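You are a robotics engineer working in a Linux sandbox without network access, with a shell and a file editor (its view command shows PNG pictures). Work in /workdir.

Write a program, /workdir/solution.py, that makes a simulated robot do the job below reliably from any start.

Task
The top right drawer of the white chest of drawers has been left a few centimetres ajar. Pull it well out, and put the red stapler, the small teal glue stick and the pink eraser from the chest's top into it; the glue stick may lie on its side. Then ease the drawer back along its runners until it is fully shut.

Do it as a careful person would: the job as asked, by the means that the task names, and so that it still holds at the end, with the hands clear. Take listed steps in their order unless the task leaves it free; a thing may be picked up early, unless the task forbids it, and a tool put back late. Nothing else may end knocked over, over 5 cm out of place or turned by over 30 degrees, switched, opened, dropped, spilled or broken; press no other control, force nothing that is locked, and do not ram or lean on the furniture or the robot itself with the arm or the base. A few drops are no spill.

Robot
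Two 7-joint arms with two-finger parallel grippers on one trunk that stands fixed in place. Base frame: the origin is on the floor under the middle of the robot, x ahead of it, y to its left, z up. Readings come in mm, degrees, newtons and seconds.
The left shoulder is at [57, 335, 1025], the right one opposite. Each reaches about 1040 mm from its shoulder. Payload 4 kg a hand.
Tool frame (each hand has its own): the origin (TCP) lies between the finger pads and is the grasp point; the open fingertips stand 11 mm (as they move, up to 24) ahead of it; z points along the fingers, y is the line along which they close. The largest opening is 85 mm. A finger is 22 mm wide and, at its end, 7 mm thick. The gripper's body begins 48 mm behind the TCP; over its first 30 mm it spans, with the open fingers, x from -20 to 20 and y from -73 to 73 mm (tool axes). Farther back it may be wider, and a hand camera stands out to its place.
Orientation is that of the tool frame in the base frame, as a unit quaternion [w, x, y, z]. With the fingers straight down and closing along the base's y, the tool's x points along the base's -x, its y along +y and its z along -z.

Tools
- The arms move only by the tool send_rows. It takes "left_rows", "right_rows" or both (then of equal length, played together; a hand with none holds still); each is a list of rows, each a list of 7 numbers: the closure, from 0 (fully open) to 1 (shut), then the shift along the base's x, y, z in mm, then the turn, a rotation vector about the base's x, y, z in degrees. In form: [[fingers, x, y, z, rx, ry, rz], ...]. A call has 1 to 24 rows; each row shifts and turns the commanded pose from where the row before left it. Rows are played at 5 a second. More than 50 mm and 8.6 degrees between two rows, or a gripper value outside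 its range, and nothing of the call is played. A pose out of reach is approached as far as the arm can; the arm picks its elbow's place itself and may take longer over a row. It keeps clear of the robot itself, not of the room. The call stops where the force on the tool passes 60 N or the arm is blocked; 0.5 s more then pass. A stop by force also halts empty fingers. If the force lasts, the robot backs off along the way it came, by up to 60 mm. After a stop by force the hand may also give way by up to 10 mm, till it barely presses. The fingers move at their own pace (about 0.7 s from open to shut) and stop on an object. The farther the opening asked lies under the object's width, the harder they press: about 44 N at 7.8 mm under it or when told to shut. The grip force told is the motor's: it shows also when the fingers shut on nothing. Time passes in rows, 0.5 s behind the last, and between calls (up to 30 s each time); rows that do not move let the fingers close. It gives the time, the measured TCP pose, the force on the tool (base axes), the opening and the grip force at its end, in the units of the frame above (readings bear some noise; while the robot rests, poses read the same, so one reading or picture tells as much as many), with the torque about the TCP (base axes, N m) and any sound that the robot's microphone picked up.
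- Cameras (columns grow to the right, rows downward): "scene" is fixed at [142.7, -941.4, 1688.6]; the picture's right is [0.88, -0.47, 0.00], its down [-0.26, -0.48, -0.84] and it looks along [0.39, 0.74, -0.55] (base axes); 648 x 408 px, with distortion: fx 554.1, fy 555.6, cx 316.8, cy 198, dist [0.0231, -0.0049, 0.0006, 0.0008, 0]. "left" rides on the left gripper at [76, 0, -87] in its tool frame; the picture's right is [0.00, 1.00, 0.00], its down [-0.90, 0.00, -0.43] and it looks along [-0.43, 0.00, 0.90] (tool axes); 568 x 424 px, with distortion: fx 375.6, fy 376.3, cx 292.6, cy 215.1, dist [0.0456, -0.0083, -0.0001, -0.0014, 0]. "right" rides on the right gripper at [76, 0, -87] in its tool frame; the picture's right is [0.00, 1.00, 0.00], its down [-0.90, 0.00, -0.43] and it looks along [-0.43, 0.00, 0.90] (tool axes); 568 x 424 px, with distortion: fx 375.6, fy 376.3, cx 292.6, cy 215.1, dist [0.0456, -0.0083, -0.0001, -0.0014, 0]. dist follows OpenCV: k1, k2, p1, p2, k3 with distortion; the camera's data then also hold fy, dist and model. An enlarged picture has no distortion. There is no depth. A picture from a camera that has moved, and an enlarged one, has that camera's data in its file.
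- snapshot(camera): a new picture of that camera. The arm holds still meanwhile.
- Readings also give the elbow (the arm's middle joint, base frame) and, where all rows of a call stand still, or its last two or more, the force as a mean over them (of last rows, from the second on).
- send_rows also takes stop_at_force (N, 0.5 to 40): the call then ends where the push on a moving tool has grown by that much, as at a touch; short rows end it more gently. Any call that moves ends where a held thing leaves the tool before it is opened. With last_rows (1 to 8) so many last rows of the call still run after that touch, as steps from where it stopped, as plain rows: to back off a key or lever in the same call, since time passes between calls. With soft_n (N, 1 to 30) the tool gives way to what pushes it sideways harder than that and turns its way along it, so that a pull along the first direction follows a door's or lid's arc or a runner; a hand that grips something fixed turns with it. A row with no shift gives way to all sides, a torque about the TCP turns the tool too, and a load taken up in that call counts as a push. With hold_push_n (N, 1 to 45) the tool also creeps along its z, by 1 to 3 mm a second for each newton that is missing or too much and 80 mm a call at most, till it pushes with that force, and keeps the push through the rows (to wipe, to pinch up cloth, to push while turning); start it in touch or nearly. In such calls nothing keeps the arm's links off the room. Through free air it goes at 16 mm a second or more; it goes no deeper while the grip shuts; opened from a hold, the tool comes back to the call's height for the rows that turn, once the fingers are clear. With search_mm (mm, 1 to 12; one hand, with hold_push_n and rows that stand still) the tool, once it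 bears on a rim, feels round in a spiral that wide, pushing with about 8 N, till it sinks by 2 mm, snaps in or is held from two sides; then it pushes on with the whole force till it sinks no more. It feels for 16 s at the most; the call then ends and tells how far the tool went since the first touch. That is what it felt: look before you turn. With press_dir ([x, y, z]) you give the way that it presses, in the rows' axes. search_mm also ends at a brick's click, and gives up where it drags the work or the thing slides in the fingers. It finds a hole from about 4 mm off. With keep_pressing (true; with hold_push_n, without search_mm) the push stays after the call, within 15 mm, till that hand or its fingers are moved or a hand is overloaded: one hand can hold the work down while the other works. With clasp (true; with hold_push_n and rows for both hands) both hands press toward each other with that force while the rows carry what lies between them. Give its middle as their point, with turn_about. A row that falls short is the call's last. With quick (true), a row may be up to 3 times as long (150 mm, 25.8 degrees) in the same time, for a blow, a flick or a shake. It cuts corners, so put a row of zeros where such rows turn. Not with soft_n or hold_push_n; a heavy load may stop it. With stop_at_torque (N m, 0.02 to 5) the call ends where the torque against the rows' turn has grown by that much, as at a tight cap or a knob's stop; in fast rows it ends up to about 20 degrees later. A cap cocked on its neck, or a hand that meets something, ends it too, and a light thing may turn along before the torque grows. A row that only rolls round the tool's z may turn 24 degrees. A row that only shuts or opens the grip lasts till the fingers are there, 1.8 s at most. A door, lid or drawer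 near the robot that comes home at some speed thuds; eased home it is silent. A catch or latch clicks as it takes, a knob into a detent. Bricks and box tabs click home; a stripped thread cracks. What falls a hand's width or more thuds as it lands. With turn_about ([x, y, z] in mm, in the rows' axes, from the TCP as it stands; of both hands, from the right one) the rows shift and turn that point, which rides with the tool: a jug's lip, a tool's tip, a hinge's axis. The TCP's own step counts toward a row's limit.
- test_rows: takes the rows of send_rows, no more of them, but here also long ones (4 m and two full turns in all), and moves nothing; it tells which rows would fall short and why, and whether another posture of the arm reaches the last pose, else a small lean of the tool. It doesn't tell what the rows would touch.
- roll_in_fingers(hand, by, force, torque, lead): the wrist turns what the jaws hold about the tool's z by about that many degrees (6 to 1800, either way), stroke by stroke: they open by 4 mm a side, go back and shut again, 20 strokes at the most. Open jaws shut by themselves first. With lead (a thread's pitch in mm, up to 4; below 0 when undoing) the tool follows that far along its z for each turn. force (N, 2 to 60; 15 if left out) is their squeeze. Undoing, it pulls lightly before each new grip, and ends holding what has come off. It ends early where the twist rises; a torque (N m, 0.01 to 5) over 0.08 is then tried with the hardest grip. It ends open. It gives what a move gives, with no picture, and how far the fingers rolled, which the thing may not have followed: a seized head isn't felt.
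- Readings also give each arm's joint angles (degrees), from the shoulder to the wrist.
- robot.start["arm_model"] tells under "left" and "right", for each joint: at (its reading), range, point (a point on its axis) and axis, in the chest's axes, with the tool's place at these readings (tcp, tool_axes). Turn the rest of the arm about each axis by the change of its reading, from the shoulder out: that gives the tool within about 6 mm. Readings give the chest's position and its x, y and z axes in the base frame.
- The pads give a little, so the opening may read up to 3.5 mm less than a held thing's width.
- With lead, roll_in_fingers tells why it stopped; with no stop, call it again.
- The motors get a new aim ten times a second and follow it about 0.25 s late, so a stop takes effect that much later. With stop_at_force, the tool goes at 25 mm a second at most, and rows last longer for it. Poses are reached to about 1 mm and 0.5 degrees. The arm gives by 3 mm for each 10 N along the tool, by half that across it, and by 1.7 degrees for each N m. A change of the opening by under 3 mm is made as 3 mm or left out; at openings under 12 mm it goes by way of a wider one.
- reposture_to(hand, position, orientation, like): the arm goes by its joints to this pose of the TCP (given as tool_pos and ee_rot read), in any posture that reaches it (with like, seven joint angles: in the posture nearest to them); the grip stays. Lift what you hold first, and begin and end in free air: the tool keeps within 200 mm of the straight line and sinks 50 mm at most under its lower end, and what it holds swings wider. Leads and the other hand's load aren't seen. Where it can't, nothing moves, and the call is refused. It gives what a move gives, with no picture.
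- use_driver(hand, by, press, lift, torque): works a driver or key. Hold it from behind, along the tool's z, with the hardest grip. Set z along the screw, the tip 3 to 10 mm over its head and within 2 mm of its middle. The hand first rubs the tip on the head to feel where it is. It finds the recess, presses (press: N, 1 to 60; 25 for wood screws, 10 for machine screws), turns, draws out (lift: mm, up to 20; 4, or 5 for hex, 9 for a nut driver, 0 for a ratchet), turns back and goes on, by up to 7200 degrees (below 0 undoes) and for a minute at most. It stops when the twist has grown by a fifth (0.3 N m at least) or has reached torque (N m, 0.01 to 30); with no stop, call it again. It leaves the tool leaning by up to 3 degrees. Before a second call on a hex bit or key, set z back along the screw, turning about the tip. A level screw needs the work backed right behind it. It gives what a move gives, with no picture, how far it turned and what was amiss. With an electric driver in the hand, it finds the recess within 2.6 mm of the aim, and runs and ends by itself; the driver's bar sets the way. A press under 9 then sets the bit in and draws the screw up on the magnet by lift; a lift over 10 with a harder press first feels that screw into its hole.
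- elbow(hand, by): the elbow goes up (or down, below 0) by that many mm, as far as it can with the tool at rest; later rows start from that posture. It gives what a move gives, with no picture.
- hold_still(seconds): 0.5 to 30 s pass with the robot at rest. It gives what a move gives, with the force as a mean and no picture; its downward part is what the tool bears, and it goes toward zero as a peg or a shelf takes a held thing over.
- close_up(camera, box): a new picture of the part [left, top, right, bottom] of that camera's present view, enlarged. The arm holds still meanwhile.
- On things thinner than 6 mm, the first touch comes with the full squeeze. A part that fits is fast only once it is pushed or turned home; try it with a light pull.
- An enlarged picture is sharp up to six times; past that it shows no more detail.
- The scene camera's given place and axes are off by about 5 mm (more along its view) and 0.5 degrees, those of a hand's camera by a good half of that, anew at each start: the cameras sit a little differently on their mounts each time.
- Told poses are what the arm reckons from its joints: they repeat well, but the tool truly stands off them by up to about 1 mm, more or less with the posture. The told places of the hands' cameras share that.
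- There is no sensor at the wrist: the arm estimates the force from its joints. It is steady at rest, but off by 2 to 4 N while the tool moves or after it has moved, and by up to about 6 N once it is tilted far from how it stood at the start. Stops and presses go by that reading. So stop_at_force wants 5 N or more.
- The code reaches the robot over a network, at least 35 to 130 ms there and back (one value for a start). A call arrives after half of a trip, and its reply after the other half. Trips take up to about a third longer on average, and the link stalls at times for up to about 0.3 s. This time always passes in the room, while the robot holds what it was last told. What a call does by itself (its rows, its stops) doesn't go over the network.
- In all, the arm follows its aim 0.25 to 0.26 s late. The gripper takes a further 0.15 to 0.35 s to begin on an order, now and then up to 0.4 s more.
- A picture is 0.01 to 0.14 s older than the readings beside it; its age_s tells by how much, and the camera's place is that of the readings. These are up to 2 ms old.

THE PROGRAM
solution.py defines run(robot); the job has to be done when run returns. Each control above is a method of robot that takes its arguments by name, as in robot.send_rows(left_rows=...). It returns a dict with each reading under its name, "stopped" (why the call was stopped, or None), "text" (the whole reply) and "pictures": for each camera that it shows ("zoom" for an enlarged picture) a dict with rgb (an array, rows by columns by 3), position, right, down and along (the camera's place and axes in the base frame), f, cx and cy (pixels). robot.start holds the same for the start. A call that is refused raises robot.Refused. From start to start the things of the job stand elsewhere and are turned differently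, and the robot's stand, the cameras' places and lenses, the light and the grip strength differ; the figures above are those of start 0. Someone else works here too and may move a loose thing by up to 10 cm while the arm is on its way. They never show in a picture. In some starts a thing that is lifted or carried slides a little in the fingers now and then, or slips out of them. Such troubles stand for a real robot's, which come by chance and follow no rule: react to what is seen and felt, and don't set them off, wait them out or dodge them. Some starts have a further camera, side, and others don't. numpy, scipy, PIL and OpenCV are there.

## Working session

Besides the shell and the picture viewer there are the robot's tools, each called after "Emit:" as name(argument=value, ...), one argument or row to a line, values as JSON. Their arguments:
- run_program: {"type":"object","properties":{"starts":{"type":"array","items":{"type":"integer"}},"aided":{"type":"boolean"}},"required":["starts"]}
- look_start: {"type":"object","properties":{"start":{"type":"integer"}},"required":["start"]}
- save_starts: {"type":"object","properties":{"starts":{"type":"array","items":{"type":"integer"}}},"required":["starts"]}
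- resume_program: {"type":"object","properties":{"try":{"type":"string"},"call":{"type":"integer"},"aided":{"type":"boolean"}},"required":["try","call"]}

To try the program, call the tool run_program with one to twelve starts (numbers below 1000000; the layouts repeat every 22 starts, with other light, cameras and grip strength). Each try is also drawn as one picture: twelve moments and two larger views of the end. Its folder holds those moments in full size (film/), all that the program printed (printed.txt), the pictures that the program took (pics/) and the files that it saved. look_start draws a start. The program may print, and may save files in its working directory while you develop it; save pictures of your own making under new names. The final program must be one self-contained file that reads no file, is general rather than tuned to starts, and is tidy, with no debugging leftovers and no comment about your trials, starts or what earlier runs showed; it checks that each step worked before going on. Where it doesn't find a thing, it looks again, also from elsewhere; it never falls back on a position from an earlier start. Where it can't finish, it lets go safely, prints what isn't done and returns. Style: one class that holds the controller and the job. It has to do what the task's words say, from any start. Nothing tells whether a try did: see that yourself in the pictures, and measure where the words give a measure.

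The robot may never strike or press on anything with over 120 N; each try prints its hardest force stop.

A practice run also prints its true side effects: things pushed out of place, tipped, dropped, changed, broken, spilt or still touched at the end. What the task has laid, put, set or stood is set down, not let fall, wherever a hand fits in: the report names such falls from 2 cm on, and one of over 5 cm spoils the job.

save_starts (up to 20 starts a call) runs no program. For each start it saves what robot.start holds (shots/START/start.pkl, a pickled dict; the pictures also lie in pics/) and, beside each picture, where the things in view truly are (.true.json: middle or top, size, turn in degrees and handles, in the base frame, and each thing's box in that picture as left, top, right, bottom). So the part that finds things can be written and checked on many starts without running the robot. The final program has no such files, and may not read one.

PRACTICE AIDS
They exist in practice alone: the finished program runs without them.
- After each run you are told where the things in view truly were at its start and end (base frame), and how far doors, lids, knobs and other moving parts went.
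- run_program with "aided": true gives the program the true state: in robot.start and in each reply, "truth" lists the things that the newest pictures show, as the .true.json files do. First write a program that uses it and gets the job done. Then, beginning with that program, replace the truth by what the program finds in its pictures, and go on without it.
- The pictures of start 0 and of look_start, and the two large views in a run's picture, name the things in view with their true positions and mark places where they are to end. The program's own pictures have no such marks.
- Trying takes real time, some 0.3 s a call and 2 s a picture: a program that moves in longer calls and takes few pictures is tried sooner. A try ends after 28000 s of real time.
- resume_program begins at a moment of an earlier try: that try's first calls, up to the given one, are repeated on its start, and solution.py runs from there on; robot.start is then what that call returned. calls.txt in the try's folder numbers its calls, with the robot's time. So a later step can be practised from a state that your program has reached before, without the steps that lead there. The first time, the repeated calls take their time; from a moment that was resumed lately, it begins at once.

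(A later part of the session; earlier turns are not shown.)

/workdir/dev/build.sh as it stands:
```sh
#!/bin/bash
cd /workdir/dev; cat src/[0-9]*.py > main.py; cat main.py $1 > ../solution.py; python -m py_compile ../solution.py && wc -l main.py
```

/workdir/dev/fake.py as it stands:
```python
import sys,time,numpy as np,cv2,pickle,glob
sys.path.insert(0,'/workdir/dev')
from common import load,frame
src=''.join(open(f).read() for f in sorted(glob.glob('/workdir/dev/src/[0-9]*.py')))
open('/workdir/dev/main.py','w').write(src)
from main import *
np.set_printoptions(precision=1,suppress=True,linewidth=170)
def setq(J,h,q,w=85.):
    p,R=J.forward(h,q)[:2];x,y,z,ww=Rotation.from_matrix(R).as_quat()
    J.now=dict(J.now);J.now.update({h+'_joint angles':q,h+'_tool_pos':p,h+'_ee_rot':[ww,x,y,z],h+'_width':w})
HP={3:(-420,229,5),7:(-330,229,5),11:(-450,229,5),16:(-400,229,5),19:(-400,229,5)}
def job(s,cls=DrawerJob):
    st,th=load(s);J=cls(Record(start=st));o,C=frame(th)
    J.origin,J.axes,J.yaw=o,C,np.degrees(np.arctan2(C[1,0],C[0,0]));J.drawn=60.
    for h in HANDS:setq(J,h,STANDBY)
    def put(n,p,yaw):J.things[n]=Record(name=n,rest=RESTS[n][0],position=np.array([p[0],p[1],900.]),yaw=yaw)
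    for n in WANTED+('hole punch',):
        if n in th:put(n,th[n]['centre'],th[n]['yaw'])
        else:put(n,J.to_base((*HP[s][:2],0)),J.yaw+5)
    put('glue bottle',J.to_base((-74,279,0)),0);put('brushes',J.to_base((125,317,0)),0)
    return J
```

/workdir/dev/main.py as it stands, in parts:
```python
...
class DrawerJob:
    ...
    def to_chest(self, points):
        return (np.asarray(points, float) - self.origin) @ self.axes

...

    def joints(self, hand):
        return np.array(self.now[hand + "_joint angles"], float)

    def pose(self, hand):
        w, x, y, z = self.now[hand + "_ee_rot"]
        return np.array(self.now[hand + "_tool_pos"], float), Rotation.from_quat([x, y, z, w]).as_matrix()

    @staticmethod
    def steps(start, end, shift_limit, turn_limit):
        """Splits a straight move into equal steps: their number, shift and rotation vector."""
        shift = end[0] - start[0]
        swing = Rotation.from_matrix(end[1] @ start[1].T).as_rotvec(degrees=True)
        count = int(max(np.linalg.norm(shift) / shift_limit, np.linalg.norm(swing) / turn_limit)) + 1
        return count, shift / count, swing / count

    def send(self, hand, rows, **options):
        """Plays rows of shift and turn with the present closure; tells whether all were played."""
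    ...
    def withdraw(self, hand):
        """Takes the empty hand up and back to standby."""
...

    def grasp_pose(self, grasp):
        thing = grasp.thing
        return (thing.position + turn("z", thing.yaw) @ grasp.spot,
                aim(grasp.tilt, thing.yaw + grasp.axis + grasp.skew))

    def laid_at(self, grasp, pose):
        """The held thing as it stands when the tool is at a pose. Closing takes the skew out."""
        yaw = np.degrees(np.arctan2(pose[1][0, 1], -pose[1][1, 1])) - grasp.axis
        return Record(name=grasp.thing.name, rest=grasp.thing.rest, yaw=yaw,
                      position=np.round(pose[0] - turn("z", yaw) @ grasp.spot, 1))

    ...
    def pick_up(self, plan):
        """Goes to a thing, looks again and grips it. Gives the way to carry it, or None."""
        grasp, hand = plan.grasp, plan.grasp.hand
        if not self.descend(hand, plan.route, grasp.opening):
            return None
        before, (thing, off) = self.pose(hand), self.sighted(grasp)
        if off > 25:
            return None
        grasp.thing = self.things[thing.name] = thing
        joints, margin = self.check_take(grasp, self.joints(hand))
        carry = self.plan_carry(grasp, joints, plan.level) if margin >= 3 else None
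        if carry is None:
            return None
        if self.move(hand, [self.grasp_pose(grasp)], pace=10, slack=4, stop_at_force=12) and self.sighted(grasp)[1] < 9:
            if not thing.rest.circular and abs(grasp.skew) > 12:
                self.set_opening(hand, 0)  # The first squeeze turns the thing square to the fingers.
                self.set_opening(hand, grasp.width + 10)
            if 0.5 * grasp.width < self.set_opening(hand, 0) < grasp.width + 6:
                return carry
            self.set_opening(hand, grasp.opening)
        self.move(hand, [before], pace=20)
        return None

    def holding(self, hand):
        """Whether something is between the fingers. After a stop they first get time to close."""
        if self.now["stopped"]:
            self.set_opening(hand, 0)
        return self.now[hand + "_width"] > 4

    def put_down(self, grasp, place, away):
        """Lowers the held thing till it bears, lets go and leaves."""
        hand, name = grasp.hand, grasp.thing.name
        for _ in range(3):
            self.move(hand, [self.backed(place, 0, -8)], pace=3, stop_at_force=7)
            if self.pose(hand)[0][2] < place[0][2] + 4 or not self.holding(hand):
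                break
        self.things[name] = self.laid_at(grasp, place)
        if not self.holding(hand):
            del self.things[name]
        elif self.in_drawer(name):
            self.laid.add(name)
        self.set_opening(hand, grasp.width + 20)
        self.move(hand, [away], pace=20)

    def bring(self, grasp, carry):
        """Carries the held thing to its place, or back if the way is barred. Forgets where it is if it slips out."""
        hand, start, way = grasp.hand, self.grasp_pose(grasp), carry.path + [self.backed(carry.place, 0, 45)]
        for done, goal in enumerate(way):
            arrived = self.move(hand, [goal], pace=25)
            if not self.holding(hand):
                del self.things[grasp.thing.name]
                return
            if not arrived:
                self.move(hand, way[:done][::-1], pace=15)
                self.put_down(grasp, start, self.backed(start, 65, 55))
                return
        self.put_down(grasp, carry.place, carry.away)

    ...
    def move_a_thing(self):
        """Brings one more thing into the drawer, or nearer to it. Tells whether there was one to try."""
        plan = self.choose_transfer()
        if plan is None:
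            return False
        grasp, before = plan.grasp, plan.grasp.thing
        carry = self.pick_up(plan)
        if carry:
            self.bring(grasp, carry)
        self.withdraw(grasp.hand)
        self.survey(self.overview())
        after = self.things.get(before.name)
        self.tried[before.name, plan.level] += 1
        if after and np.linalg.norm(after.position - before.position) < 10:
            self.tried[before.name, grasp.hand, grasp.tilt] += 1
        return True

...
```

Emit:
run_program(
  starts=[2321,2432,2543,2654,2765,2876,2987,3098,3209,3320,3431],
)

```text
start 2321: the program ran to its end; ended at 370 s after 189 calls; force stops 0; side effects: none; picture: runs/023_start2321/film.png
truly, at the start (base frame, mm): top right craft chest drawer middle [772.0, 73.0, 768.0], slid to 60.0 (shut 0.0, open 343.0); glue stick middle [383.0, 337.0, 948.0], turned -133.0 degrees; top right craft chest drawer inside top [813.0, 115.0, 730.0], turned -45.0 degrees; stapler middle [784.0, 77.0, 916.0], turned -146.0 degrees; eraser middle [694.0, 211.0, 906.0], turned -58.0 degrees; stapler arm middle [783.0, 77.0, 941.0], turned to -0.0 degrees (shut 0.0, open 9.0); hole punch lever middle [468.0, 507.0, 958.0], turned to -0.0 degrees (shut 0.0, open 16.0)
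truly, at the end (base frame, mm): 
truly, parts that move: top right craft chest drawer slides from 0 (shut) to 343 (open) mm: 60 at the start, 24.1 to 301.4 on the way, 24.1 at the end; stapler arm turns from 0 (shut) to 9 (open) degrees: -0 at the start, -0 to -0 on the way, -0 at the end; hole punch lever turns from 0 (shut) to 16 (open) degrees: -0 at the start, -0 to -0 on the way, -0 at the end; second right craft chest drawer slides from 0 (shut) to 343 (open) mm: 0 at the start, 0 to 0 on the way, 0 at the end; top left craft chest drawer slides from 0 (shut) to 343 (open) mm: 0 at the start, 0 to 0 on the way, 0 at the end; second left craft chest drawer slides from 0 (shut) to 343 (open) mm: 0 at the start, 0 to 0 on the way, 0 at the end
The stapler is in the drawer.
The glue stick is in the drawer.
The eraser is in the drawer.
The drawer is shut.

start 2432: the program ran to its end; ended at 312 s after 160 calls; force stops 0; side effects: none; picture: runs/023_start2432/film.png
truly, at the start (base frame, mm): top right craft chest drawer middle [842.0, 73.0, 768.0], slid to 60.0 (shut 0.0, open 343.0); glue stick middle [670.0, 574.0, 948.0], turned -60.0 degrees; top right craft chest drawer inside top [884.0, 115.0, 730.0], turned -45.0 degrees; stapler middle [815.0, 122.0, 916.0], turned 26.0 degrees; eraser middle [513.0, 426.0, 906.0], turned 132.0 degrees; hole punch lever middle [510.0, 537.0, 958.0], turned to -0.0 degrees (shut 0.0, open 16.0); hole punch middle [516.0, 544.0, 919.0], turned -40.0 degrees; top left craft chest drawer middle [540.0, 461.0, 768.0], slid to 0.0 (shut 0.0, open 343.0); stapler arm middle [816.0, 122.0, 941.0], turned to -0.0 degrees (shut 0.0, open 9.0)
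truly, at the end (base frame, mm): top right craft chest drawer middle [885.0, 116.0, 768.0], slid to 0.0 (shut 0.0, open 343.0); glue stick middle [843.0, 240.0, 779.0], turned -75.0 degrees; stapler middle [908.0, 162.0, 746.0], turned 15.0 degrees; eraser middle [775.0, 173.0, 736.0], turned 84.0 degrees; hole punch lever middle [510.0, 537.0, 958.0], turned to -0.0 degrees (shut 0.0, open 16.0)
truly, parts that move: top right craft chest drawer slides from 0 (shut) to 343 (open) mm: 60 at the start, 0 to 303.3 on the way, 0 at the end; hole punch lever turns from 0 (shut) to 16 (open) degrees: -0 at the start, -0 to -0 on the way, -0 at the end; top left craft chest drawer slides from 0 (shut) to 343 (open) mm: 0 at the start, 0 to 0 on the way, 0 at the end; stapler arm turns from 0 (shut) to 9 (open) degrees: -0 at the start, -0 to -0 on the way, -0 at the end; second right craft chest drawer slides from 0 (shut) to 343 (open) mm: 0 at the start, 0 to 0 on the way, 0 at the end; second left craft chest drawer slides from 0 (shut) to 343 (open) mm: 0 at the start, 0 to 0 on the way, 0 at the end
The stapler is in the drawer.
The glue stick is in the drawer.
The eraser is in the drawer.
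The drawer is shut.

start 2543: the program ran to its end; ended at 330 s after 162 calls; force stops 0; side effects: none; picture: runs/023_start2543/film.png
truly, at the start (base frame, mm): top right craft chest drawer middle [807.0, 109.0, 768.0], slid to 60.0 (shut 0.0, open 343.0); glue stick middle [867.0, 113.0, 948.0], turned 37.0 degrees; top right craft chest drawer inside top [848.0, 150.0, 730.0], turned -45.0 degrees; stapler middle [929.0, 40.0, 916.0], turned -153.0 degrees; eraser middle [711.0, 191.0, 906.0], turned 76.0 degrees
truly, at the end (base frame, mm): top right craft chest drawer middle [849.0, 151.0, 768.0], slid to 0.0 (shut 0.0, open 343.0); glue stick middle [892.0, 191.0, 779.0], turned 22.0 degrees; stapler middle [961.0, 102.0, 746.0], turned 180.0 degrees; eraser middle [836.0, 249.0, 736.0], turned 30.0 degrees
truly, parts that move: top right craft chest drawer slides from 0 (shut) to 343 (open) mm: 60 at the start, -0 to 305.1 on the way, 0 at the end; hole punch lever turns from 0 (shut) to 16 (open) degrees: -0 at the start, -0 to -0 on the way, -0 at the end; stapler arm turns from 0 (shut) to 9 (open) degrees: -0 at the start, -0 to -0 on the way, -0 at the end; second right craft chest drawer slides from 0 (shut) to 343 (open) mm: 0 at the start, 0 to 0 on the way, 0 at the end; top left craft chest drawer slides from 0 (shut) to 343 (open) mm: 0 at the start, 0 to 0 on the way, 0 at the end
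The stapler is in the drawer.
The glue stick is in the drawer.
The eraser is in the drawer.
The drawer is shut.

start 2654: the program ran to its end; ended at 338 s after 164 calls; force stops 0; side effects: none; picture: runs/023_start2654/film.png
truly, at the start (base frame, mm): top right craft chest drawer middle [701.0, 73.0, 768.0], slid to 60.0 (shut 0.0, open 343.0); glue stick middle [301.0, 405.0, 948.0], turned 5.0 degrees; stapler middle [572.0, 356.0, 916.0], turned -85.0 degrees; eraser middle [438.0, 337.0, 906.0], turned -80.0 degrees; stapler arm middle [572.0, 355.0, 941.0], turned to -0.0 degrees (shut 0.0, open 9.0); hole punch lever middle [378.0, 527.0, 958.0], turned to -0.0 degrees (shut 0.0, open 16.0); hole punch middle [384.0, 535.0, 919.0], turned -40.0 degrees; glue bottle middle [757.0, 234.0, 987.0], turned -37.0 degrees; top left craft chest drawer middle [398.0, 461.0, 768.0], slid to 0.0 (shut 0.0, open 343.0)
truly, at the end (base frame, mm): top right craft chest drawer middle [743.0, 116.0, 768.0], slid to -0.0 (shut 0.0, open 343.0); glue stick middle [635.0, 174.0, 779.0], turned 3.0 degrees; stapler middle [728.0, 217.0, 746.0], turned -75.0 degrees; eraser middle [779.0, 96.0, 736.0], turned -75.0 degrees; hole punch lever middle [378.0, 527.0, 958.0], turned to -0.0 degrees (shut 0.0, open 16.0)
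truly, parts that move: top right craft chest drawer slides from 0 (shut) to 343 (open) mm: 60 at the start, -0 to 305.4 on the way, -0 at the end; stapler arm turns from 0 (shut) to 9 (open) degrees: -0 at the start, -0 to -0 on the way, -0 at the end; hole punch lever turns from 0 (shut) to 16 (open) degrees: -0 at the start, -0 to -0 on the way, -0 at the end; top left craft chest drawer slides from 0 (shut) to 343 (open) mm: 0 at the start, 0 to 0 on the way, 0 at the end; second right craft chest drawer slides from 0 (shut) to 343 (open) mm: 0 at the start, 0 to 0 on the way, 0 at the end; second left craft chest drawer slides from 0 (shut) to 343 (open) mm: 0 at the start, 0 to 0 on the way, 0 at the end
The stapler is in the drawer.
The glue stick is in the drawer.
The eraser is in the drawer.
The drawer is shut.

start 2765: the program ran to its end; ended at 409 s after 212 calls; force stops 0; side effects: none; picture: runs/023_start2765/film.png
truly, at the start (base frame, mm): top right craft chest drawer middle [807.0, 38.0, 768.0], slid to 60.0 (shut 0.0, open 343.0); glue stick middle [591.0, 204.0, 948.0], turned -40.0 degrees; top right craft chest drawer inside top [849.0, 79.0, 730.0], turned -45.0 degrees; stapler middle [921.0, -31.0, 916.0], turned 158.0 degrees; eraser middle [814.0, 124.0, 906.0], turned 1.0 degrees; hole punch lever middle [558.0, 418.0, 958.0], turned to -0.0 degrees (shut 0.0, open 16.0); hole punch middle [564.0, 426.0, 919.0], turned -40.0 degrees; top left craft chest drawer middle [504.0, 425.0, 768.0], slid to 0.0 (shut 0.0, open 343.0)
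truly, at the end (base frame, mm): top right craft chest drawer middle [849.0, 80.0, 768.0], slid to 0.0 (shut 0.0, open 343.0); glue stick middle [805.0, 203.0, 779.0], turned -55.0 degrees; stapler middle [957.0, 66.0, 746.0], turned 150.0 degrees; eraser middle [809.0, 88.0, 736.0], turned 120.0 degrees; hole punch lever middle [558.0, 418.0, 958.0], turned to -0.0 degrees (shut 0.0, open 16.0)
truly, parts that move: top right craft chest drawer slides from 0 (shut) to 343 (open) mm: 60 at the start, 0 to 300.8 on the way, 0 at the end; hole punch lever turns from 0 (shut) to 16 (open) degrees: -0 at the start, -0 to -0 on the way, -0 at the end; top left craft chest drawer slides from 0 (shut) to 343 (open) mm: 0 at the start, 0 to 0 on the way, 0 at the end; stapler arm turns from 0 (shut) to 9 (open) degrees: -0 at the start, -0 to -0 on the way, -0 at the end; second right craft chest drawer slides from 0 (shut) to 343 (open) mm: 0 at the start, 0 to 0 on the way, 0 at the end
The stapler is in the drawer.
The glue stick is in the drawer.
The eraser is in the drawer.
The drawer is shut.

start 2876: the program ran to its end; ended at 324 s after 158 calls; force stops 0; side effects: none; picture: runs/023_start2876/film.png
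truly, at the start (base frame, mm): top right craft chest drawer middle [842.0, 73.0, 768.0], slid to 60.0 (shut 0.0, open 343.0); glue stick middle [880.0, 68.0, 948.0], turned -32.0 degrees; top right craft chest drawer inside top [884.0, 115.0, 730.0], turned -45.0 degrees; stapler middle [996.0, -26.0, 916.0], turned -23.0 degrees; eraser middle [622.0, 202.0, 906.0], turned -113.0 degrees
truly, at the end (base frame, mm): top right craft chest drawer middle [885.0, 116.0, 768.0], slid to 0.0 (shut 0.0, open 343.0); glue stick middle [953.0, 128.0, 779.0], turned -48.0 degrees; stapler middle [881.0, 48.0, 746.0], turned -60.0 degrees; eraser middle [904.0, 247.0, 736.0], turned -165.0 degrees
truly, parts that move: top right craft chest drawer slides from 0 (shut) to 343 (open) mm: 60 at the start, 0 to 303.3 on the way, 0 at the end; stapler arm turns from 0 (shut) to 9 (open) degrees: -0 at the start, -0 to -0 on the way, -0 at the end; second right craft chest drawer slides from 0 (shut) to 343 (open) mm: 0 at the start, 0 to 0 on the way, 0 at the end; hole punch lever turns from 0 (shut) to 16 (open) degrees: -0 at the start, -0 to -0 on the way, -0 at the end; top left craft chest drawer slides from 0 (shut) to 343 (open) mm: 0 at the start, 0 to 0 on the way, 0 at the end; second left craft chest drawer slides from 0 (shut) to 343 (open) mm: 0 at the start, 0 to 0 on the way, 0 at the end; third right craft chest drawer slides from 0 (shut) to 343 (open) mm: 0 at the start, 0 to 0 on the way, 0 at the end
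The stapler is in the drawer.
The glue stick is in the drawer.
The eraser is in the drawer.
The drawer is shut.

start 2987: the program ran to its end; ended at 403 s after 187 calls; force stops 0; side effects: none; picture: runs/023_start2987/film.png
truly, at the start (base frame, mm): top right craft chest drawer middle [807.0, 38.0, 768.0], slid to 60.0 (shut 0.0, open 343.0); glue stick middle [948.0, 344.0, 948.0], turned 101.0 degrees; top right craft chest drawer inside top [849.0, 79.0, 730.0], turned -45.0 degrees; stapler middle [968.0, -36.0, 916.0], turned -150.0 degrees; eraser middle [673.0, 139.0, 906.0], turned -14.0 degrees
truly, at the end (base frame, mm): top right craft chest drawer middle [849.0, 80.0, 768.0], slid to -0.0 (shut 0.0, open 343.0); glue stick middle [880.0, -5.0, 779.0], turned 24.0 degrees; stapler middle [964.0, 78.0, 746.0], turned 166.0 degrees; eraser middle [834.0, 174.0, 736.0], turned -30.0 degrees
truly, parts that move: top right craft chest drawer slides from 0 (shut) to 343 (open) mm: 60 at the start, -0 to 301.8 on the way, -0 at the end; hole punch lever turns from 0 (shut) to 16 (open) degrees: -0 at the start, -0 to -0 on the way, -0 at the end; stapler arm turns from 0 (shut) to 9 (open) degrees: -0 at the start, -0 to -0 on the way, -0 at the end; second right craft chest drawer slides from 0 (shut) to 343 (open) mm: 0 at the start, 0 to 0 on the way, 0 at the end; top left craft chest drawer slides from 0 (shut) to 343 (open) mm: 0 at the start, 0 to 0 on the way, 0 at the end
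The stapler is in the drawer.
The glue stick is in the drawer.
The eraser is in the drawer.
The drawer is shut.

start 3098: the program ran to its end; ended at 341 s after 160 calls; force stops 0; side effects: none; picture: runs/023_start3098/film.png
truly, at the start (base frame, mm): top right craft chest drawer middle [444.0, 597.0, 768.0], slid to 60.0 (shut 0.0, open 343.0); glue stick middle [542.0, 558.0, 948.0], turned 113.0 degrees; top right craft chest drawer inside top [444.0, 656.0, 730.0], turned 0.0 degrees; stapler middle [535.0, 636.0, 916.0], turned -22.0 degrees; eraser middle [501.0, 733.0, 906.0], turned -90.0 degrees; stapler arm middle [536.0, 635.0, 941.0], turned to -0.0 degrees (shut 0.0, open 9.0); glue bottle middle [370.0, 750.0, 987.0], turned 8.0 degrees; hole punch lever middle [153.0, 690.0, 958.0], turned to -0.0 degrees (shut 0.0, open 16.0)
truly, at the end (base frame, mm): top right craft chest drawer middle [444.0, 657.0, 768.0], slid to -0.0 (shut 0.0, open 343.0); glue stick middle [523.0, 620.0, 779.0], turned 84.0 degrees; stapler middle [538.0, 711.0, 746.0], turned -15.0 degrees
truly, parts that move: top right craft chest drawer slides from 0 (shut) to 343 (open) mm: 60 at the start, -0 to 303.6 on the way, -0 at the end; stapler arm turns from 0 (shut) to 9 (open) degrees: -0 at the start, -0 to -0 on the way, -0 at the end; hole punch lever turns from 0 (shut) to 16 (open) degrees: -0 at the start, -0 to -0 on the way, -0 at the end; second right craft chest drawer slides from 0 (shut) to 343 (open) mm: 0 at the start, 0 to 0 on the way, 0 at the end
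The stapler is in the drawer.
The glue stick is in the drawer.
The eraser is in the drawer.
The drawer is shut.

start 3209: the program ran to its end; ended at 422 s after 211 calls; force stops 0; side effects: none; picture: runs/023_start3209/film.png
truly, at the start (base frame, mm): top right craft chest drawer middle [772.0, 73.0, 768.0], slid to 60.0 (shut 0.0, open 343.0); glue stick middle [610.0, 301.0, 948.0], turned 64.0 degrees; stapler middle [872.0, 350.0, 916.0], turned -16.0 degrees; eraser middle [583.0, 202.0, 906.0], turned -58.0 degrees; hole punch lever middle [644.0, 501.0, 958.0], turned to -0.0 degrees (shut 0.0, open 16.0)
truly, at the end (base frame, mm): top right craft chest drawer middle [814.0, 116.0, 768.0], slid to 0.0 (shut 0.0, open 343.0)
truly, parts that move: top right craft chest drawer slides from 0 (shut) to 343 (open) mm: 60 at the start, 0 to 300.7 on the way, 0 at the end; hole punch lever turns from 0 (shut) to 16 (open) degrees: -0 at the start, -0 to -0 on the way, -0 at the end; second right craft chest drawer slides from 0 (shut) to 343 (open) mm: 0 at the start, 0 to 0 on the way, 0 at the end; stapler arm turns from 0 (shut) to 9 (open) degrees: -0 at the start, -0 to -0 on the way, -0 at the end; top left craft chest drawer slides from 0 (shut) to 343 (open) mm: 0 at the start, 0 to 0 on the way, 0 at the end; second left craft chest drawer slides from 0 (shut) to 343 (open) mm: 0 at the start, 0 to 0 on the way, 0 at the end
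The stapler is in the drawer.
The glue stick is in the drawer.
The eraser is in the drawer.
The drawer is shut.

start 3320: the program ran to its end; ended at 368 s after 184 calls; force stops 0; side effects: none; picture: runs/023_start3320/film.png
truly, at the start (base frame, mm): top right craft chest drawer middle [772.0, 144.0, 768.0], slid to 60.0 (shut 0.0, open 343.0); glue stick middle [662.0, 422.0, 948.0], turned 118.0 degrees; stapler middle [678.0, 182.0, 916.0], turned 62.0 degrees; eraser middle [476.0, 428.0, 906.0], turned -59.0 degrees; hole punch lever middle [489.0, 557.0, 958.0], turned to -0.0 degrees (shut 0.0, open 16.0); hole punch middle [495.0, 565.0, 919.0], turned -40.0 degrees; stapler arm middle [679.0, 183.0, 941.0], turned to -0.0 degrees (shut 0.0, open 9.0); top left craft chest drawer middle [469.0, 531.0, 768.0], slid to 0.0 (shut 0.0, open 343.0); glue bottle middle [827.0, 304.0, 987.0], turned -37.0 degrees
truly, at the end (base frame, mm): top right craft chest drawer middle [814.0, 187.0, 768.0], slid to 0.0 (shut 0.0, open 343.0); glue stick middle [886.0, 198.0, 779.0], turned 104.0 degrees; stapler middle [800.0, 283.0, 746.0], turned 15.0 degrees; eraser middle [789.0, 160.0, 736.0], turned -60.0 degrees; hole punch lever middle [489.0, 557.0, 958.0], turned to -0.0 degrees (shut 0.0, open 16.0)
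truly, parts that move: top right craft chest drawer slides from 0 (shut) to 343 (open) mm: 60 at the start, 0 to 305.9 on the way, 0 at the end; hole punch lever turns from 0 (shut) to 16 (open) degrees: -0 at the start, -0 to -0 on the way, -0 at the end; stapler arm turns from 0 (shut) to 9 (open) degrees: -0 at the start, -0 to -0 on the way, -0 at the end; top left craft chest drawer slides from 0 (shut) to 343 (open) mm: 0 at the start, 0 to 0 on the way, 0 at the end; second right craft chest drawer slides from 0 (shut) to 343 (open) mm: 0 at the start, 0 to 0 on the way, 0 at the end; second left craft chest drawer slides from 0 (shut) to 343 (open) mm: 0 at the start, 0 to 0 on the way, 0 at the end
The stapler is in the drawer.
The glue stick is in the drawer.
The eraser is in the drawer.
The drawer is shut.

start 3431: the program ran to its end; ended at 321 s after 161 calls; force stops 0; side effects: none; picture: runs/023_start3431/film.png
truly, at the start (base frame, mm): top right craft chest drawer middle [736.0, 108.0, 768.0], slid to 60.0 (shut 0.0, open 343.0); glue stick middle [474.0, 348.0, 948.0], turned 141.0 degrees; stapler middle [658.0, 361.0, 916.0], turned -29.0 degrees; eraser middle [611.0, 122.0, 906.0], turned 126.0 degrees; hole punch lever middle [430.0, 546.0, 958.0], turned to -0.0 degrees (shut 0.0, open 16.0)
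truly, at the end (base frame, mm): top right craft chest drawer middle [779.0, 151.0, 768.0], slid to 0.0 (shut 0.0, open 343.0); glue stick middle [670.0, 209.0, 779.0], turned 140.0 degrees; top right craft chest drawer inside top [820.0, 192.0, 730.0], turned -45.0 degrees; stapler middle [763.0, 248.0, 746.0], turned -31.0 degrees; eraser middle [877.0, 134.0, 736.0], turned 150.0 degrees; hole punch lever middle [430.0, 546.0, 958.0], turned to -0.0 degrees (shut 0.0, open 16.0)
truly, parts that move: top right craft chest drawer slides from 0 (shut) to 343 (open) mm: 60 at the start, 0 to 305.3 on the way, 0 at the end; hole punch lever turns from 0 (shut) to 16 (open) degrees: -0 at the start, -0 to -0 on the way, -0 at the end; second right craft chest drawer slides from 0 (shut) to 343 (open) mm: 0 at the start, 0 to 0 on the way, 0 at the end; stapler arm turns from 0 (shut) to 9 (open) degrees: -0 at the start, -0 to -0 on the way, -0 at the end; top left craft chest drawer slides from 0 (shut) to 343 (open) mm: 0 at the start, 0 to 0 on the way, 0 at the end; second left craft chest drawer slides from 0 (shut) to 343 (open) mm: 0 at the start, 0 to 0 on the way, 0 at the end
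The stapler is in the drawer.
The glue stick is in the drawer.
The eraser is in the drawer.
The drawer is shut.
```

```bash
cd /workdir/runs/023_start2321 && tail -32 calls.txt; ls film; ls pics | tail -12; cd /workdir/dev; cp ../solution.py v_final1.py; ./build.sh tail_log.py
```

```text
158 301.0 s reposture_to
159 301.7 s send_rows
160 304.4 s reposture_to
161 304.5 s snapshot
162 306.5 s reposture_to
163 306.6 s snapshot
164 308.9 s reposture_to
165 317.5 s send_rows
166 320.5 s reposture_to
167 323.9 s send_rows
168 327.3 s send_rows
169 328.7 s send_rows
170 334.1 s send_rows
171 337.0 s send_rows
172 338.2 s send_rows
173 339.1 s send_rows
174 343.1 s send_rows
175 352.6 s reposture_to
176 353.3 s send_rows
177 355.2 s reposture_to
178 355.2 s snapshot
179 357.4 s reposture_to
180 357.5 s snapshot
181 358.9 s reposture_to
182 359.0 s snapshot
183 361.5 s reposture_to
184 363.0 s send_rows
185 365.7 s reposture_to
186 365.8 s snapshot
187 367.4 s reposture_to
188 367.5 s snapshot
189 370.1 s reposture_to
00_0s.png
01_25s.png
02_51s.png
03_79s.png
04_99s.png
05_124s.png
06_148s.png
07_175s.png
08_206s.png
09_262s.png
10_309s.png
11_370s.png
194_right.json
194_right.png
212_left.json
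212_left.png
214_left.json
214_left.png
216_left.json
216_left.png
220_right.json
220_right.png
222_right.json
222_right.png
1188 main.py
```

View /workdir/runs/023_start2321/film.png

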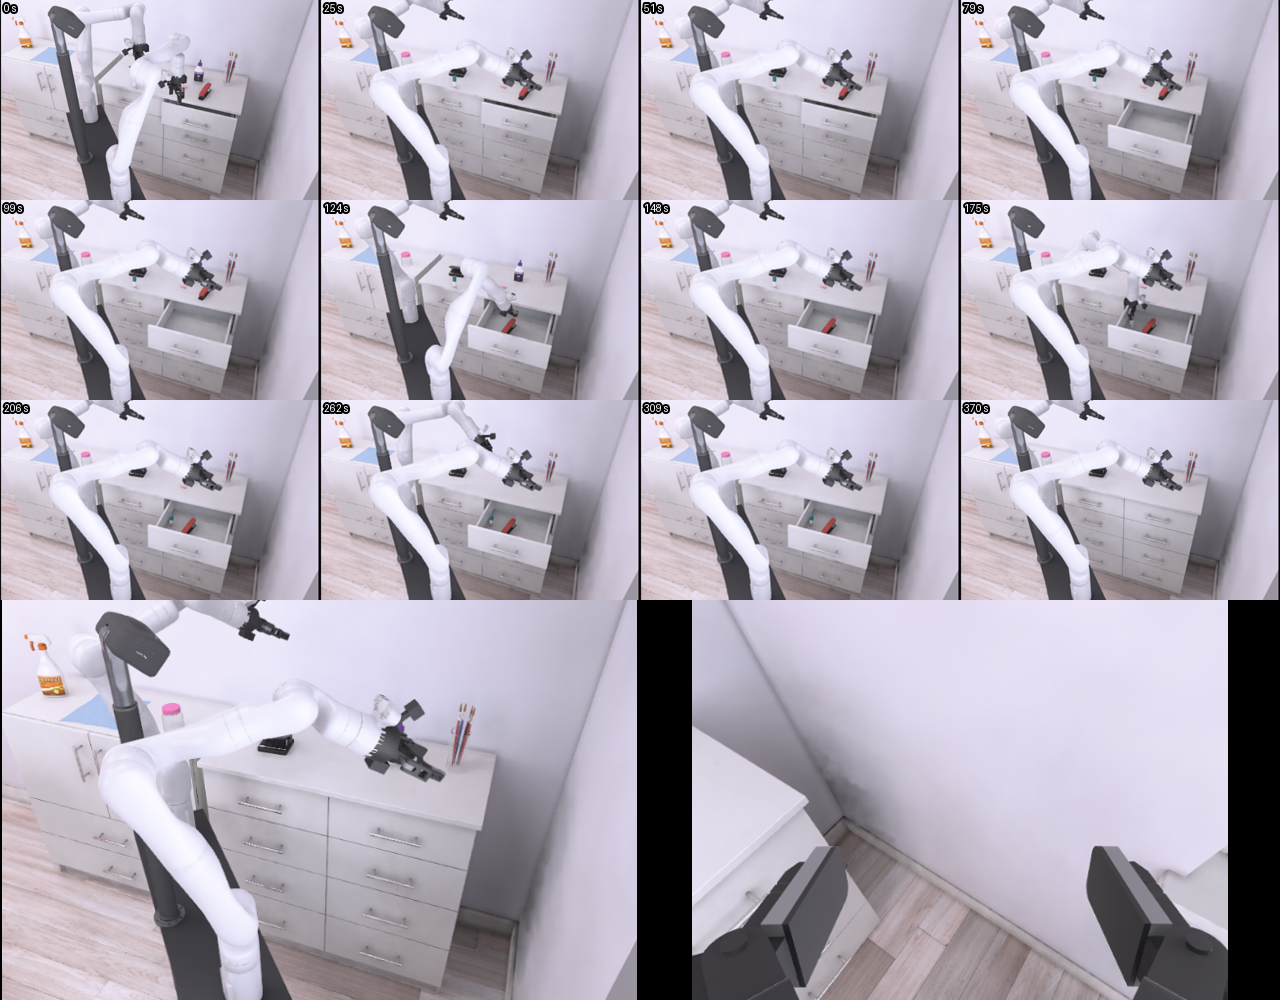

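Emit:
run_program(
  starts=[2321],
  aided=true,
)

```text
start 2321: the program ran to its end; ended at 361 s after 183 calls; force stops 0; side effects: none; picture: runs/024_start2321/film.png
truly, at the start (base frame, mm): top right craft chest drawer middle [772.0, 73.0, 768.0], slid to 60.0 (shut 0.0, open 343.0); glue stick middle [383.0, 337.0, 948.0], turned -133.0 degrees; top right craft chest drawer inside top [813.0, 115.0, 730.0], turned -45.0 degrees; stapler middle [784.0, 77.0, 916.0], turned -146.0 degrees; eraser middle [694.0, 211.0, 906.0], turned -58.0 degrees; stapler arm middle [783.0, 77.0, 941.0], turned to -0.0 degrees (shut 0.0, open 9.0); hole punch lever middle [468.0, 507.0, 958.0], turned to -0.0 degrees (shut 0.0, open 16.0)
truly, at the end (base frame, mm): top right craft chest drawer middle [814.0, 116.0, 768.0], slid to 0.0 (shut 0.0, open 343.0); glue stick middle [772.0, 238.0, 779.0], turned -126.0 degrees; stapler middle [857.0, 154.0, 746.0], turned 150.0 degrees; eraser middle [846.0, 33.0, 736.0], turned -75.0 degrees; hole punch lever middle [468.0, 507.0, 958.0], turned to -0.0 degrees (shut 0.0, open 16.0)
truly, parts that move: top right craft chest drawer slides from 0 (shut) to 343 (open) mm: 60 at the start, 0 to 301.9 on the way, 0 at the end; stapler arm turns from 0 (shut) to 9 (open) degrees: -0 at the start, -0 to -0 on the way, -0 at the end; hole punch lever turns from 0 (shut) to 16 (open) degrees: -0 at the start, -0 to -0 on the way, -0 at the end; second right craft chest drawer slides from 0 (shut) to 343 (open) mm: 0 at the start, 0 to 0 on the way, 0 at the end; top left craft chest drawer slides from 0 (shut) to 343 (open) mm: 0 at the start, 0 to 0 on the way, 0 at the end; second left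 craft chest drawer slides from 0 (shut) to 343 (open) mm: 0 at the start, 0 to 0 on the way, 0 at the end
    112.6 right [  4. 137. 982.] F [ 0. -1.  4.] w 0.0 {} stopped in row 2 (right hand): the held thing left the tool; the commanded pose is now the measured one []
LOST stapler 113.4
The stapler is in the drawer.
The glue stick is in the drawer.
The eraser is in the drawer.
The drawer is shut.
```

```bash
cd /workdir/dev && cat > ../solution.py <<'E'
def run(robot):
    print([l[:260] for l in robot.start['text'].split('\n') if not l.startswith(('chest','truth','left_j','right_j','left_e','right_el'))])
    for c in ('scene','right'):r=robot.snapshot(camera=c)
E
```

```text
(no output)
```

Emit:
resume_program(
  try="023_start2321",
  call=171,
)

```text
start 2321: the program ran to its end; ended at 337 s after 2 calls; force stops 0; side effects: chest drawer8 is still touched; picture: runs/025_start2321/film.png
truly, at the start (base frame, mm): top right craft chest drawer middle [772.0, 73.0, 768.0], slid to 60.0 (shut 0.0, open 343.0); glue stick middle [383.0, 337.0, 948.0], turned -133.0 degrees; top right craft chest drawer inside top [813.0, 115.0, 730.0], turned -45.0 degrees; stapler middle [784.0, 77.0, 916.0], turned -146.0 degrees; eraser middle [694.0, 211.0, 906.0], turned -58.0 degrees; stapler arm middle [783.0, 77.0, 941.0], turned to -0.0 degrees (shut 0.0, open 9.0); hole punch lever middle [468.0, 507.0, 958.0], turned to -0.0 degrees (shut 0.0, open 16.0)
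truly, at the end (base frame, mm): 
truly, parts that move: top right craft chest drawer slides from 0 (shut) to 343 (open) mm: 60 at the start, 24.1 to 301.4 on the way, 24.1 at the end; stapler arm turns from 0 (shut) to 9 (open) degrees: -0 at the start, -0 to -0 on the way, -0 at the end; hole punch lever turns from 0 (shut) to 16 (open) degrees: -0 at the start, -0 to -0 on the way, -0 at the end; second right craft chest drawer slides from 0 (shut) to 343 (open) mm: 0 at the start, 0 to 0 on the way, 0 at the end; top left craft chest drawer slides from 0 (shut) to 343 (open) mm: 0 at the start, 0 to 0 on the way, 0 at the end; second left craft chest drawer slides from 0 (shut) to 343 (open) mm: 0 at the start, 0 to 0 on the way, 0 at the end
['clock: 337.0', 'left_tool_pos: [457.0, 412.8, 1367.5]', 'left_contact_force: [3.5, -2.1, 0.0]', 'left_wrist_torque: [0.44, 0.35, 0.73]', 'left_width: 85.1', 'left_grasp_force: 0.1', 'right_tool_pos: [681.0, -21.7, 787.5]', 'right_ee_rot: [-0.565, 0.78, -0.242, 0.116]', 'right_contact_force: [-2.5, -2.3, -0.6]', 'right_wrist_torque: [0.09, -0.01, 0.03]', 'right_width: 11.6', 'right_grasp_force: 42.6', "right joints allow a turn about the tool's z of: [350.0, -100.0]", 'heard: click', "stopped in row 12 (right hand): the force on the tool changed by as much as was asked; the commanded pose now lies on the row's line, as far along as the tool got"]
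```

```bash
cd /workdir/dev && python - <<'E'
from fake import *
J=job(11);print(J.to_chest([681.0,-21.7,787.5]));R=Rotation.from_quat([0.78,-0.242,0.116,-0.565]).as_matrix();np.set_printoptions(precision=2);print(J.axes.T@R)
from PIL import Image
f=sorted(glob.glob('/workdir/runs/025_start2321/pics/*.png'))[-2:]
im=[Image.open(x).convert('RGB') for x in f]
W=sum(i.width for i in im);H=max(i.height for i in im)
o=Image.new('RGB',(W,H));x=0
for i in im:o.paste(i,(x,0));x+=i.width
o.save('/workdir/dev/m1.png')
E
grep -h -A3 "^slide.*'goal': 0" ../runs/024_start2321/log.txt | cut -c1-250
```

```text
[  3.3  -5.3 787.5]
[[ 0.96 -0.   -0.26]
 [ 0.25 -0.35  0.91]
 [-0.09 -0.94 -0.33]]
slide (np.float64(8.1), {'hand': 'right', 'goal': 0, 'u': 0, 'pitch': 70, 'spin': 90, 'lean': -15})
    elbow err 151 tcp err 1.1 [-43.  62.  -0. 128. -79.  68.  95.] [-65.  68. -29. 127. -69.  41.  85.]
    326.8 right [  1. -28. 788.] F [-0. -3. -1.] w 11.6 {'soft_n': 12}  []
    329.8 right [  1.  -4. 787.] F [-1. -1. -1.] w 11.6 {'stop_at_force': 20} stopped in row 12 (right hand): the force on the tool changed by as much as was asked; the commanded pose now  ['heard: click']
```

View /workdir/dev/m1.png

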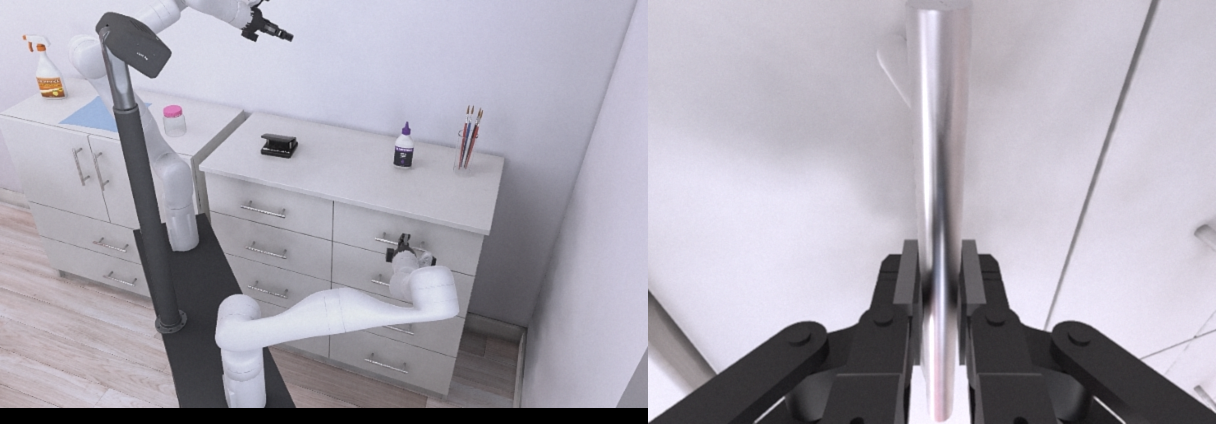

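```bash
cd /workdir/runs && ls 024_start2321/film 023_start2321; python - <<'E'
from PIL import Image
import glob,numpy as np
a=Image.open(sorted(glob.glob('023_start2321/film/*.png'))[-1]).convert('RGB');b=Image.open(sorted(glob.glob('024_start2321/film/*.png'))[-1]).convert('RGB');c=Image.open(sorted(glob.glob('023_start2321/film/*.png'))[0]).convert('RGB')
print(a.size,b.size)
box=(300,150,520,320)
o=Image.new('RGB',(220*2*3,170*2))
for i,x in enumerate((a,b,c)):o.paste(x.crop(box).resize((440,340),Image.LANCZOS),(440*i,0))
o.save('/workdir/dev/m1.png')
d=np.abs(np.array(a.crop(box),float)-np.array(b.crop(box),float));print(d.mean(),d.max())
d=np.abs(np.array(a.crop(box),float)-np.array(c.crop(box),float));print(d.mean(),d.max())
E
```

```text
023_start2321:
calls.txt
film
film.png
pics
printed.txt
solution.py

024_start2321/film:
00_0s.png
01_24s.png
02_55s.png
03_77s.png
04_97s.png
05_116s.png
06_146s.png
07_172s.png
08_204s.png
09_243s.png
10_311s.png
11_361s.png
(640, 400) (640, 400)
0.25775401069518716 62.0
18.232477718360073 203.0
```

View /workdir/dev/m1.png

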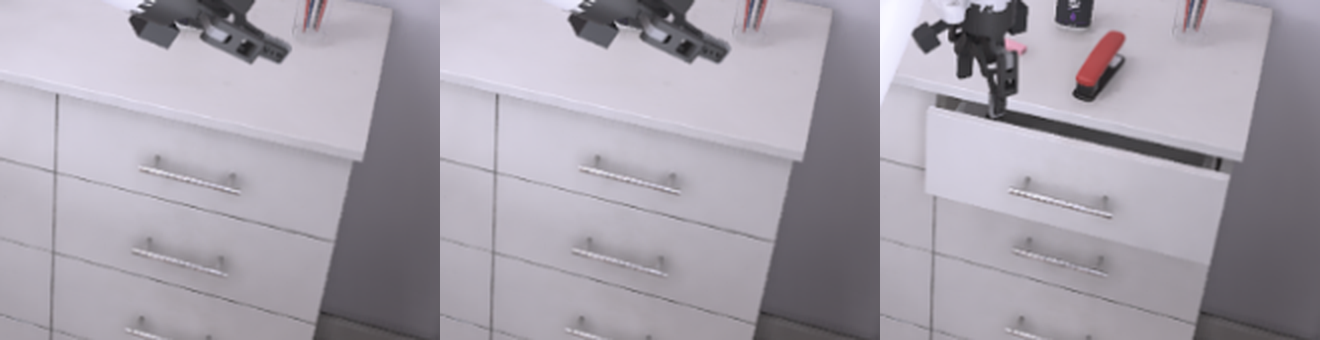

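```bash
cd /workdir/dev && cat > ../solution.py <<'E'
import numpy as np
def run(robot):
    def show(tag,r):
        t=r.get('truth');print(tag,r.get('right_tool_pos'),r.get('right_contact_force'),(r.get('stopped') or '')[:50],None if t is None else [(x['name'][:16],x.get('now')) for x in t if 'top right' in x['name']],t is not None and len(t))
    show('start',robot.start)
    show('scene',robot.snapshot(camera='scene'))
    n=[0.7071,0.7071,0]
    show('push 15 more',robot.send_rows(right_rows=[[1,3*n[0],3*n[1],0,0,0,0]]*5,stop_at_force=25))
    show('scene',robot.snapshot(camera='scene'))
    show('pull 12',robot.send_rows(right_rows=[[1,-3*n[0],-3*n[1],0,0,0,0]]*4))
    show('scene',robot.snapshot(camera='scene'))
E
```

```text
(no output)
```

Emit:
resume_program(
  try="023_start2321",
  call=171,
  aided=true,
)

```text
start 2321: the program ran to its end; ended at 340 s after 5 calls; force stops 0; side effects: chest drawer8 is still touched; picture: runs/026_start2321/film.png
truly, at the start (base frame, mm): top right craft chest drawer middle [772.0, 73.0, 768.0], slid to 60.0 (shut 0.0, open 343.0); glue stick middle [383.0, 337.0, 948.0], turned -133.0 degrees; top right craft chest drawer inside top [813.0, 115.0, 730.0], turned -45.0 degrees; stapler middle [784.0, 77.0, 916.0], turned -146.0 degrees; eraser middle [694.0, 211.0, 906.0], turned -58.0 degrees; stapler arm middle [783.0, 77.0, 941.0], turned to -0.0 degrees (shut 0.0, open 9.0); hole punch lever middle [468.0, 507.0, 958.0], turned to -0.0 degrees (shut 0.0, open 16.0)
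truly, at the end (base frame, mm): top right craft chest drawer middle [810.0, 111.0, 768.0], slid to 6.4 (shut 0.0, open 343.0); second right craft chest drawer middle [814.0, 116.0, 581.0], slid to 0.0 (shut 0.0, open 343.0); glue bottle middle [827.0, 234.0, 987.0], turned -37.0 degrees; tall glass middle [995.0, 120.0, 975.0], turned -45.0 degrees; hole punch lever middle [468.0, 507.0, 958.0], turned to -0.0 degrees (shut 0.0, open 16.0); art brush middle [995.0, 140.0, 1024.0], turned 50.0 degrees; art brush middle [1013.0, 111.0, 1026.0], turned -27.0 degrees; art brush middle [1008.0, 138.0, 1026.0], turned 53.0 degrees; art brush middle [1016.0, 122.0, 1026.0], turned 5.0 degrees
truly, parts that move: top right craft chest drawer slides from 0 (shut) to 343 (open) mm: 60 at the start, 0 to 60 on the way, 6.4 at the end; stapler arm turns from 0 (shut) to 9 (open) degrees: -0 at the start, -0 to -0 on the way, -0 at the end; hole punch lever turns from 0 (shut) to 16 (open) degrees: -0 at the start, -0 to -0 on the way, -0 at the end; second right craft chest drawer slides from 0 (shut) to 343 (open) mm: 0 at the start, 0 to 0 on the way, 0 at the end
start [681.0, -21.7, 787.5] [-2.5, -2.3, -0.6] stopped in row 12 (right hand): the force on the t [('top right craft ', 0.0)] 9
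scene None None  [('top right craft ', 0.0)] 9
push 15 more [681.1, -21.7, 787.5] [-4.3, -3.5, -0.5] stopped in row 5 (right hand): the force on the to [('top right craft ', 0.1)] 9
scene None None  [('top right craft ', 0.0)] 9
pull 12 [676.6, -26.0, 787.3] [8.0, 6.1, -1.3]  [('top right craft ', 6.3)] 9
scene None None  [('top right craft ', 6.4)] 9
```

```bash
cd /workdir/dev && cat > last.py <<'E'
import sys,glob
from PIL import Image,ImageDraw
ds=sys.argv[1:];o=Image.new('RGB',(426*3,318*((len(ds)+2)//3)))
for i,d in enumerate(ds):
    d=glob.glob('/workdir/runs/'+d)[0];f=sorted(glob.glob(d+'/pics/*_left.png'))[-4]
    im=Image.open(f).convert('RGB').resize((426,318));ImageDraw.Draw(im).text((4,4),d[-9:],fill=(200,0,0));o.paste(im,(426*(i%3),318*(i//3)))
o.save('m1.png')
E
python last.py 022_start1433 022_start1877 022_start1988 023_start2321 023_start3098 023_start3209
```

```text
(no output)
```

View /workdir/dev/m1.png

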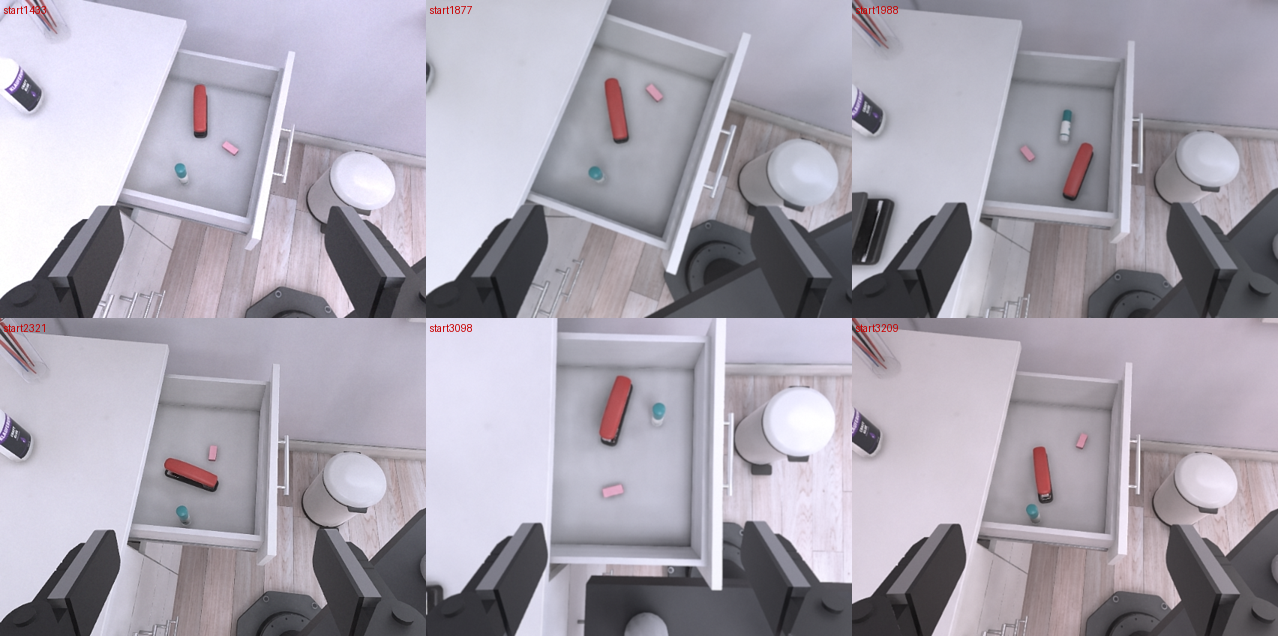

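```bash
cd /workdir/dev && python - <<'E'
def edit(p,pairs):
    s=open(p).read()
    for a,b in pairs:
        assert s.count(a)==1,a
        s=s.replace(a,b)
    open(p,'w').write(s)
edit('src/3plan.py',[("    def grasp_pose(self, grasp):","    @staticmethod\n    def grasp_pose(grasp):"),
 ("    def laid_at(self, grasp, pose):","    @staticmethod\n    def laid_at(grasp, pose):")])
edit('src/6job.py',[
('''        if off > 25:
            return None
''','''        if off > 25:
            print(f"The {grasp.thing.name} is not where it was seen.")
            return None
'''),
('''    def put_down(self, grasp, place, away):''','''    def lose(self, name):
        """Forgets where a thing is, so that it is sought anew."""
        print(f"The {name} has slipped out of the fingers.")
        del self.things[name]

    def put_down(self, grasp, place, away):'''),
('''        if not self.holding(hand):
            del self.things[name]
''','''        if not self.holding(hand):
            self.lose(name)
'''),
('''                del self.things[grasp.thing.name]
''','''                self.lose(grasp.thing.name)
'''),
('''or back if the way is barred. Forgets where it is if it slips out."""''','''or back if the way is barred."""'''),
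('''            self.bring(grasp, carry)
        self.withdraw(grasp.hand)
''','''            self.bring(grasp, carry)
        else:
            print(f"The {before.name} was not gripped; looking again.")
        self.withdraw(grasp.hand)
'''),
])
E
./build.sh; awk 'length>120' main.py; grep -n "print(" ../solution.py; grep -n "#" ../solution.py; md5sum ../solution.py
```

```text
1198 main.py
1047:            print(f"The {grasp.thing.name} is not where it was seen.")
1072:        print(f"The {name} has slipped out of the fingers.")
1136:            print(f"The {before.name} was not gripped; looking again.")
1176:                print(f"Not done: the {name} is not seen in the drawer.")
1178:                print(f"Not done: the {name} lies on its side in the drawer.")
1180:                print(f"Not done: the {name} fell into the drawer and could not be taken up again.")
1182:                print(f"The {name} is in the drawer.")
1183:        print("The drawer is shut." if self.shut else "Not done: the drawer is not shut.")
1192:            print("Stopped:", trouble)
22:# High postures with the elbow up, swung inward and swung outward.
27:# The chest, in its own frame.
126:    # ---- The arms ----
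134:        limits[3, 0] = 12.0  # An arm that is almost straight follows its rows badly.
232:    # ---- Room for the arms ----
421:    # ---- Planning the drawer's moves ----
471:    # ---- Planning a thing's way ----
606:    # ---- Pictures ----
675:    # ---- Finding the chest ----
850:    # ---- Finding the things ----
982:    # ---- The job ----
1034:            if self.drawn < 20:  # The top hides the panel's edges from here on.
1056:                self.set_opening(hand, 0)  # The first squeeze turns the thing square to the fingers.
1114:            names.remove("stapler")  # A grip would press it shut and could not right it.
6f11db42db848be6df1e295f48472b82  ../solution.py
```

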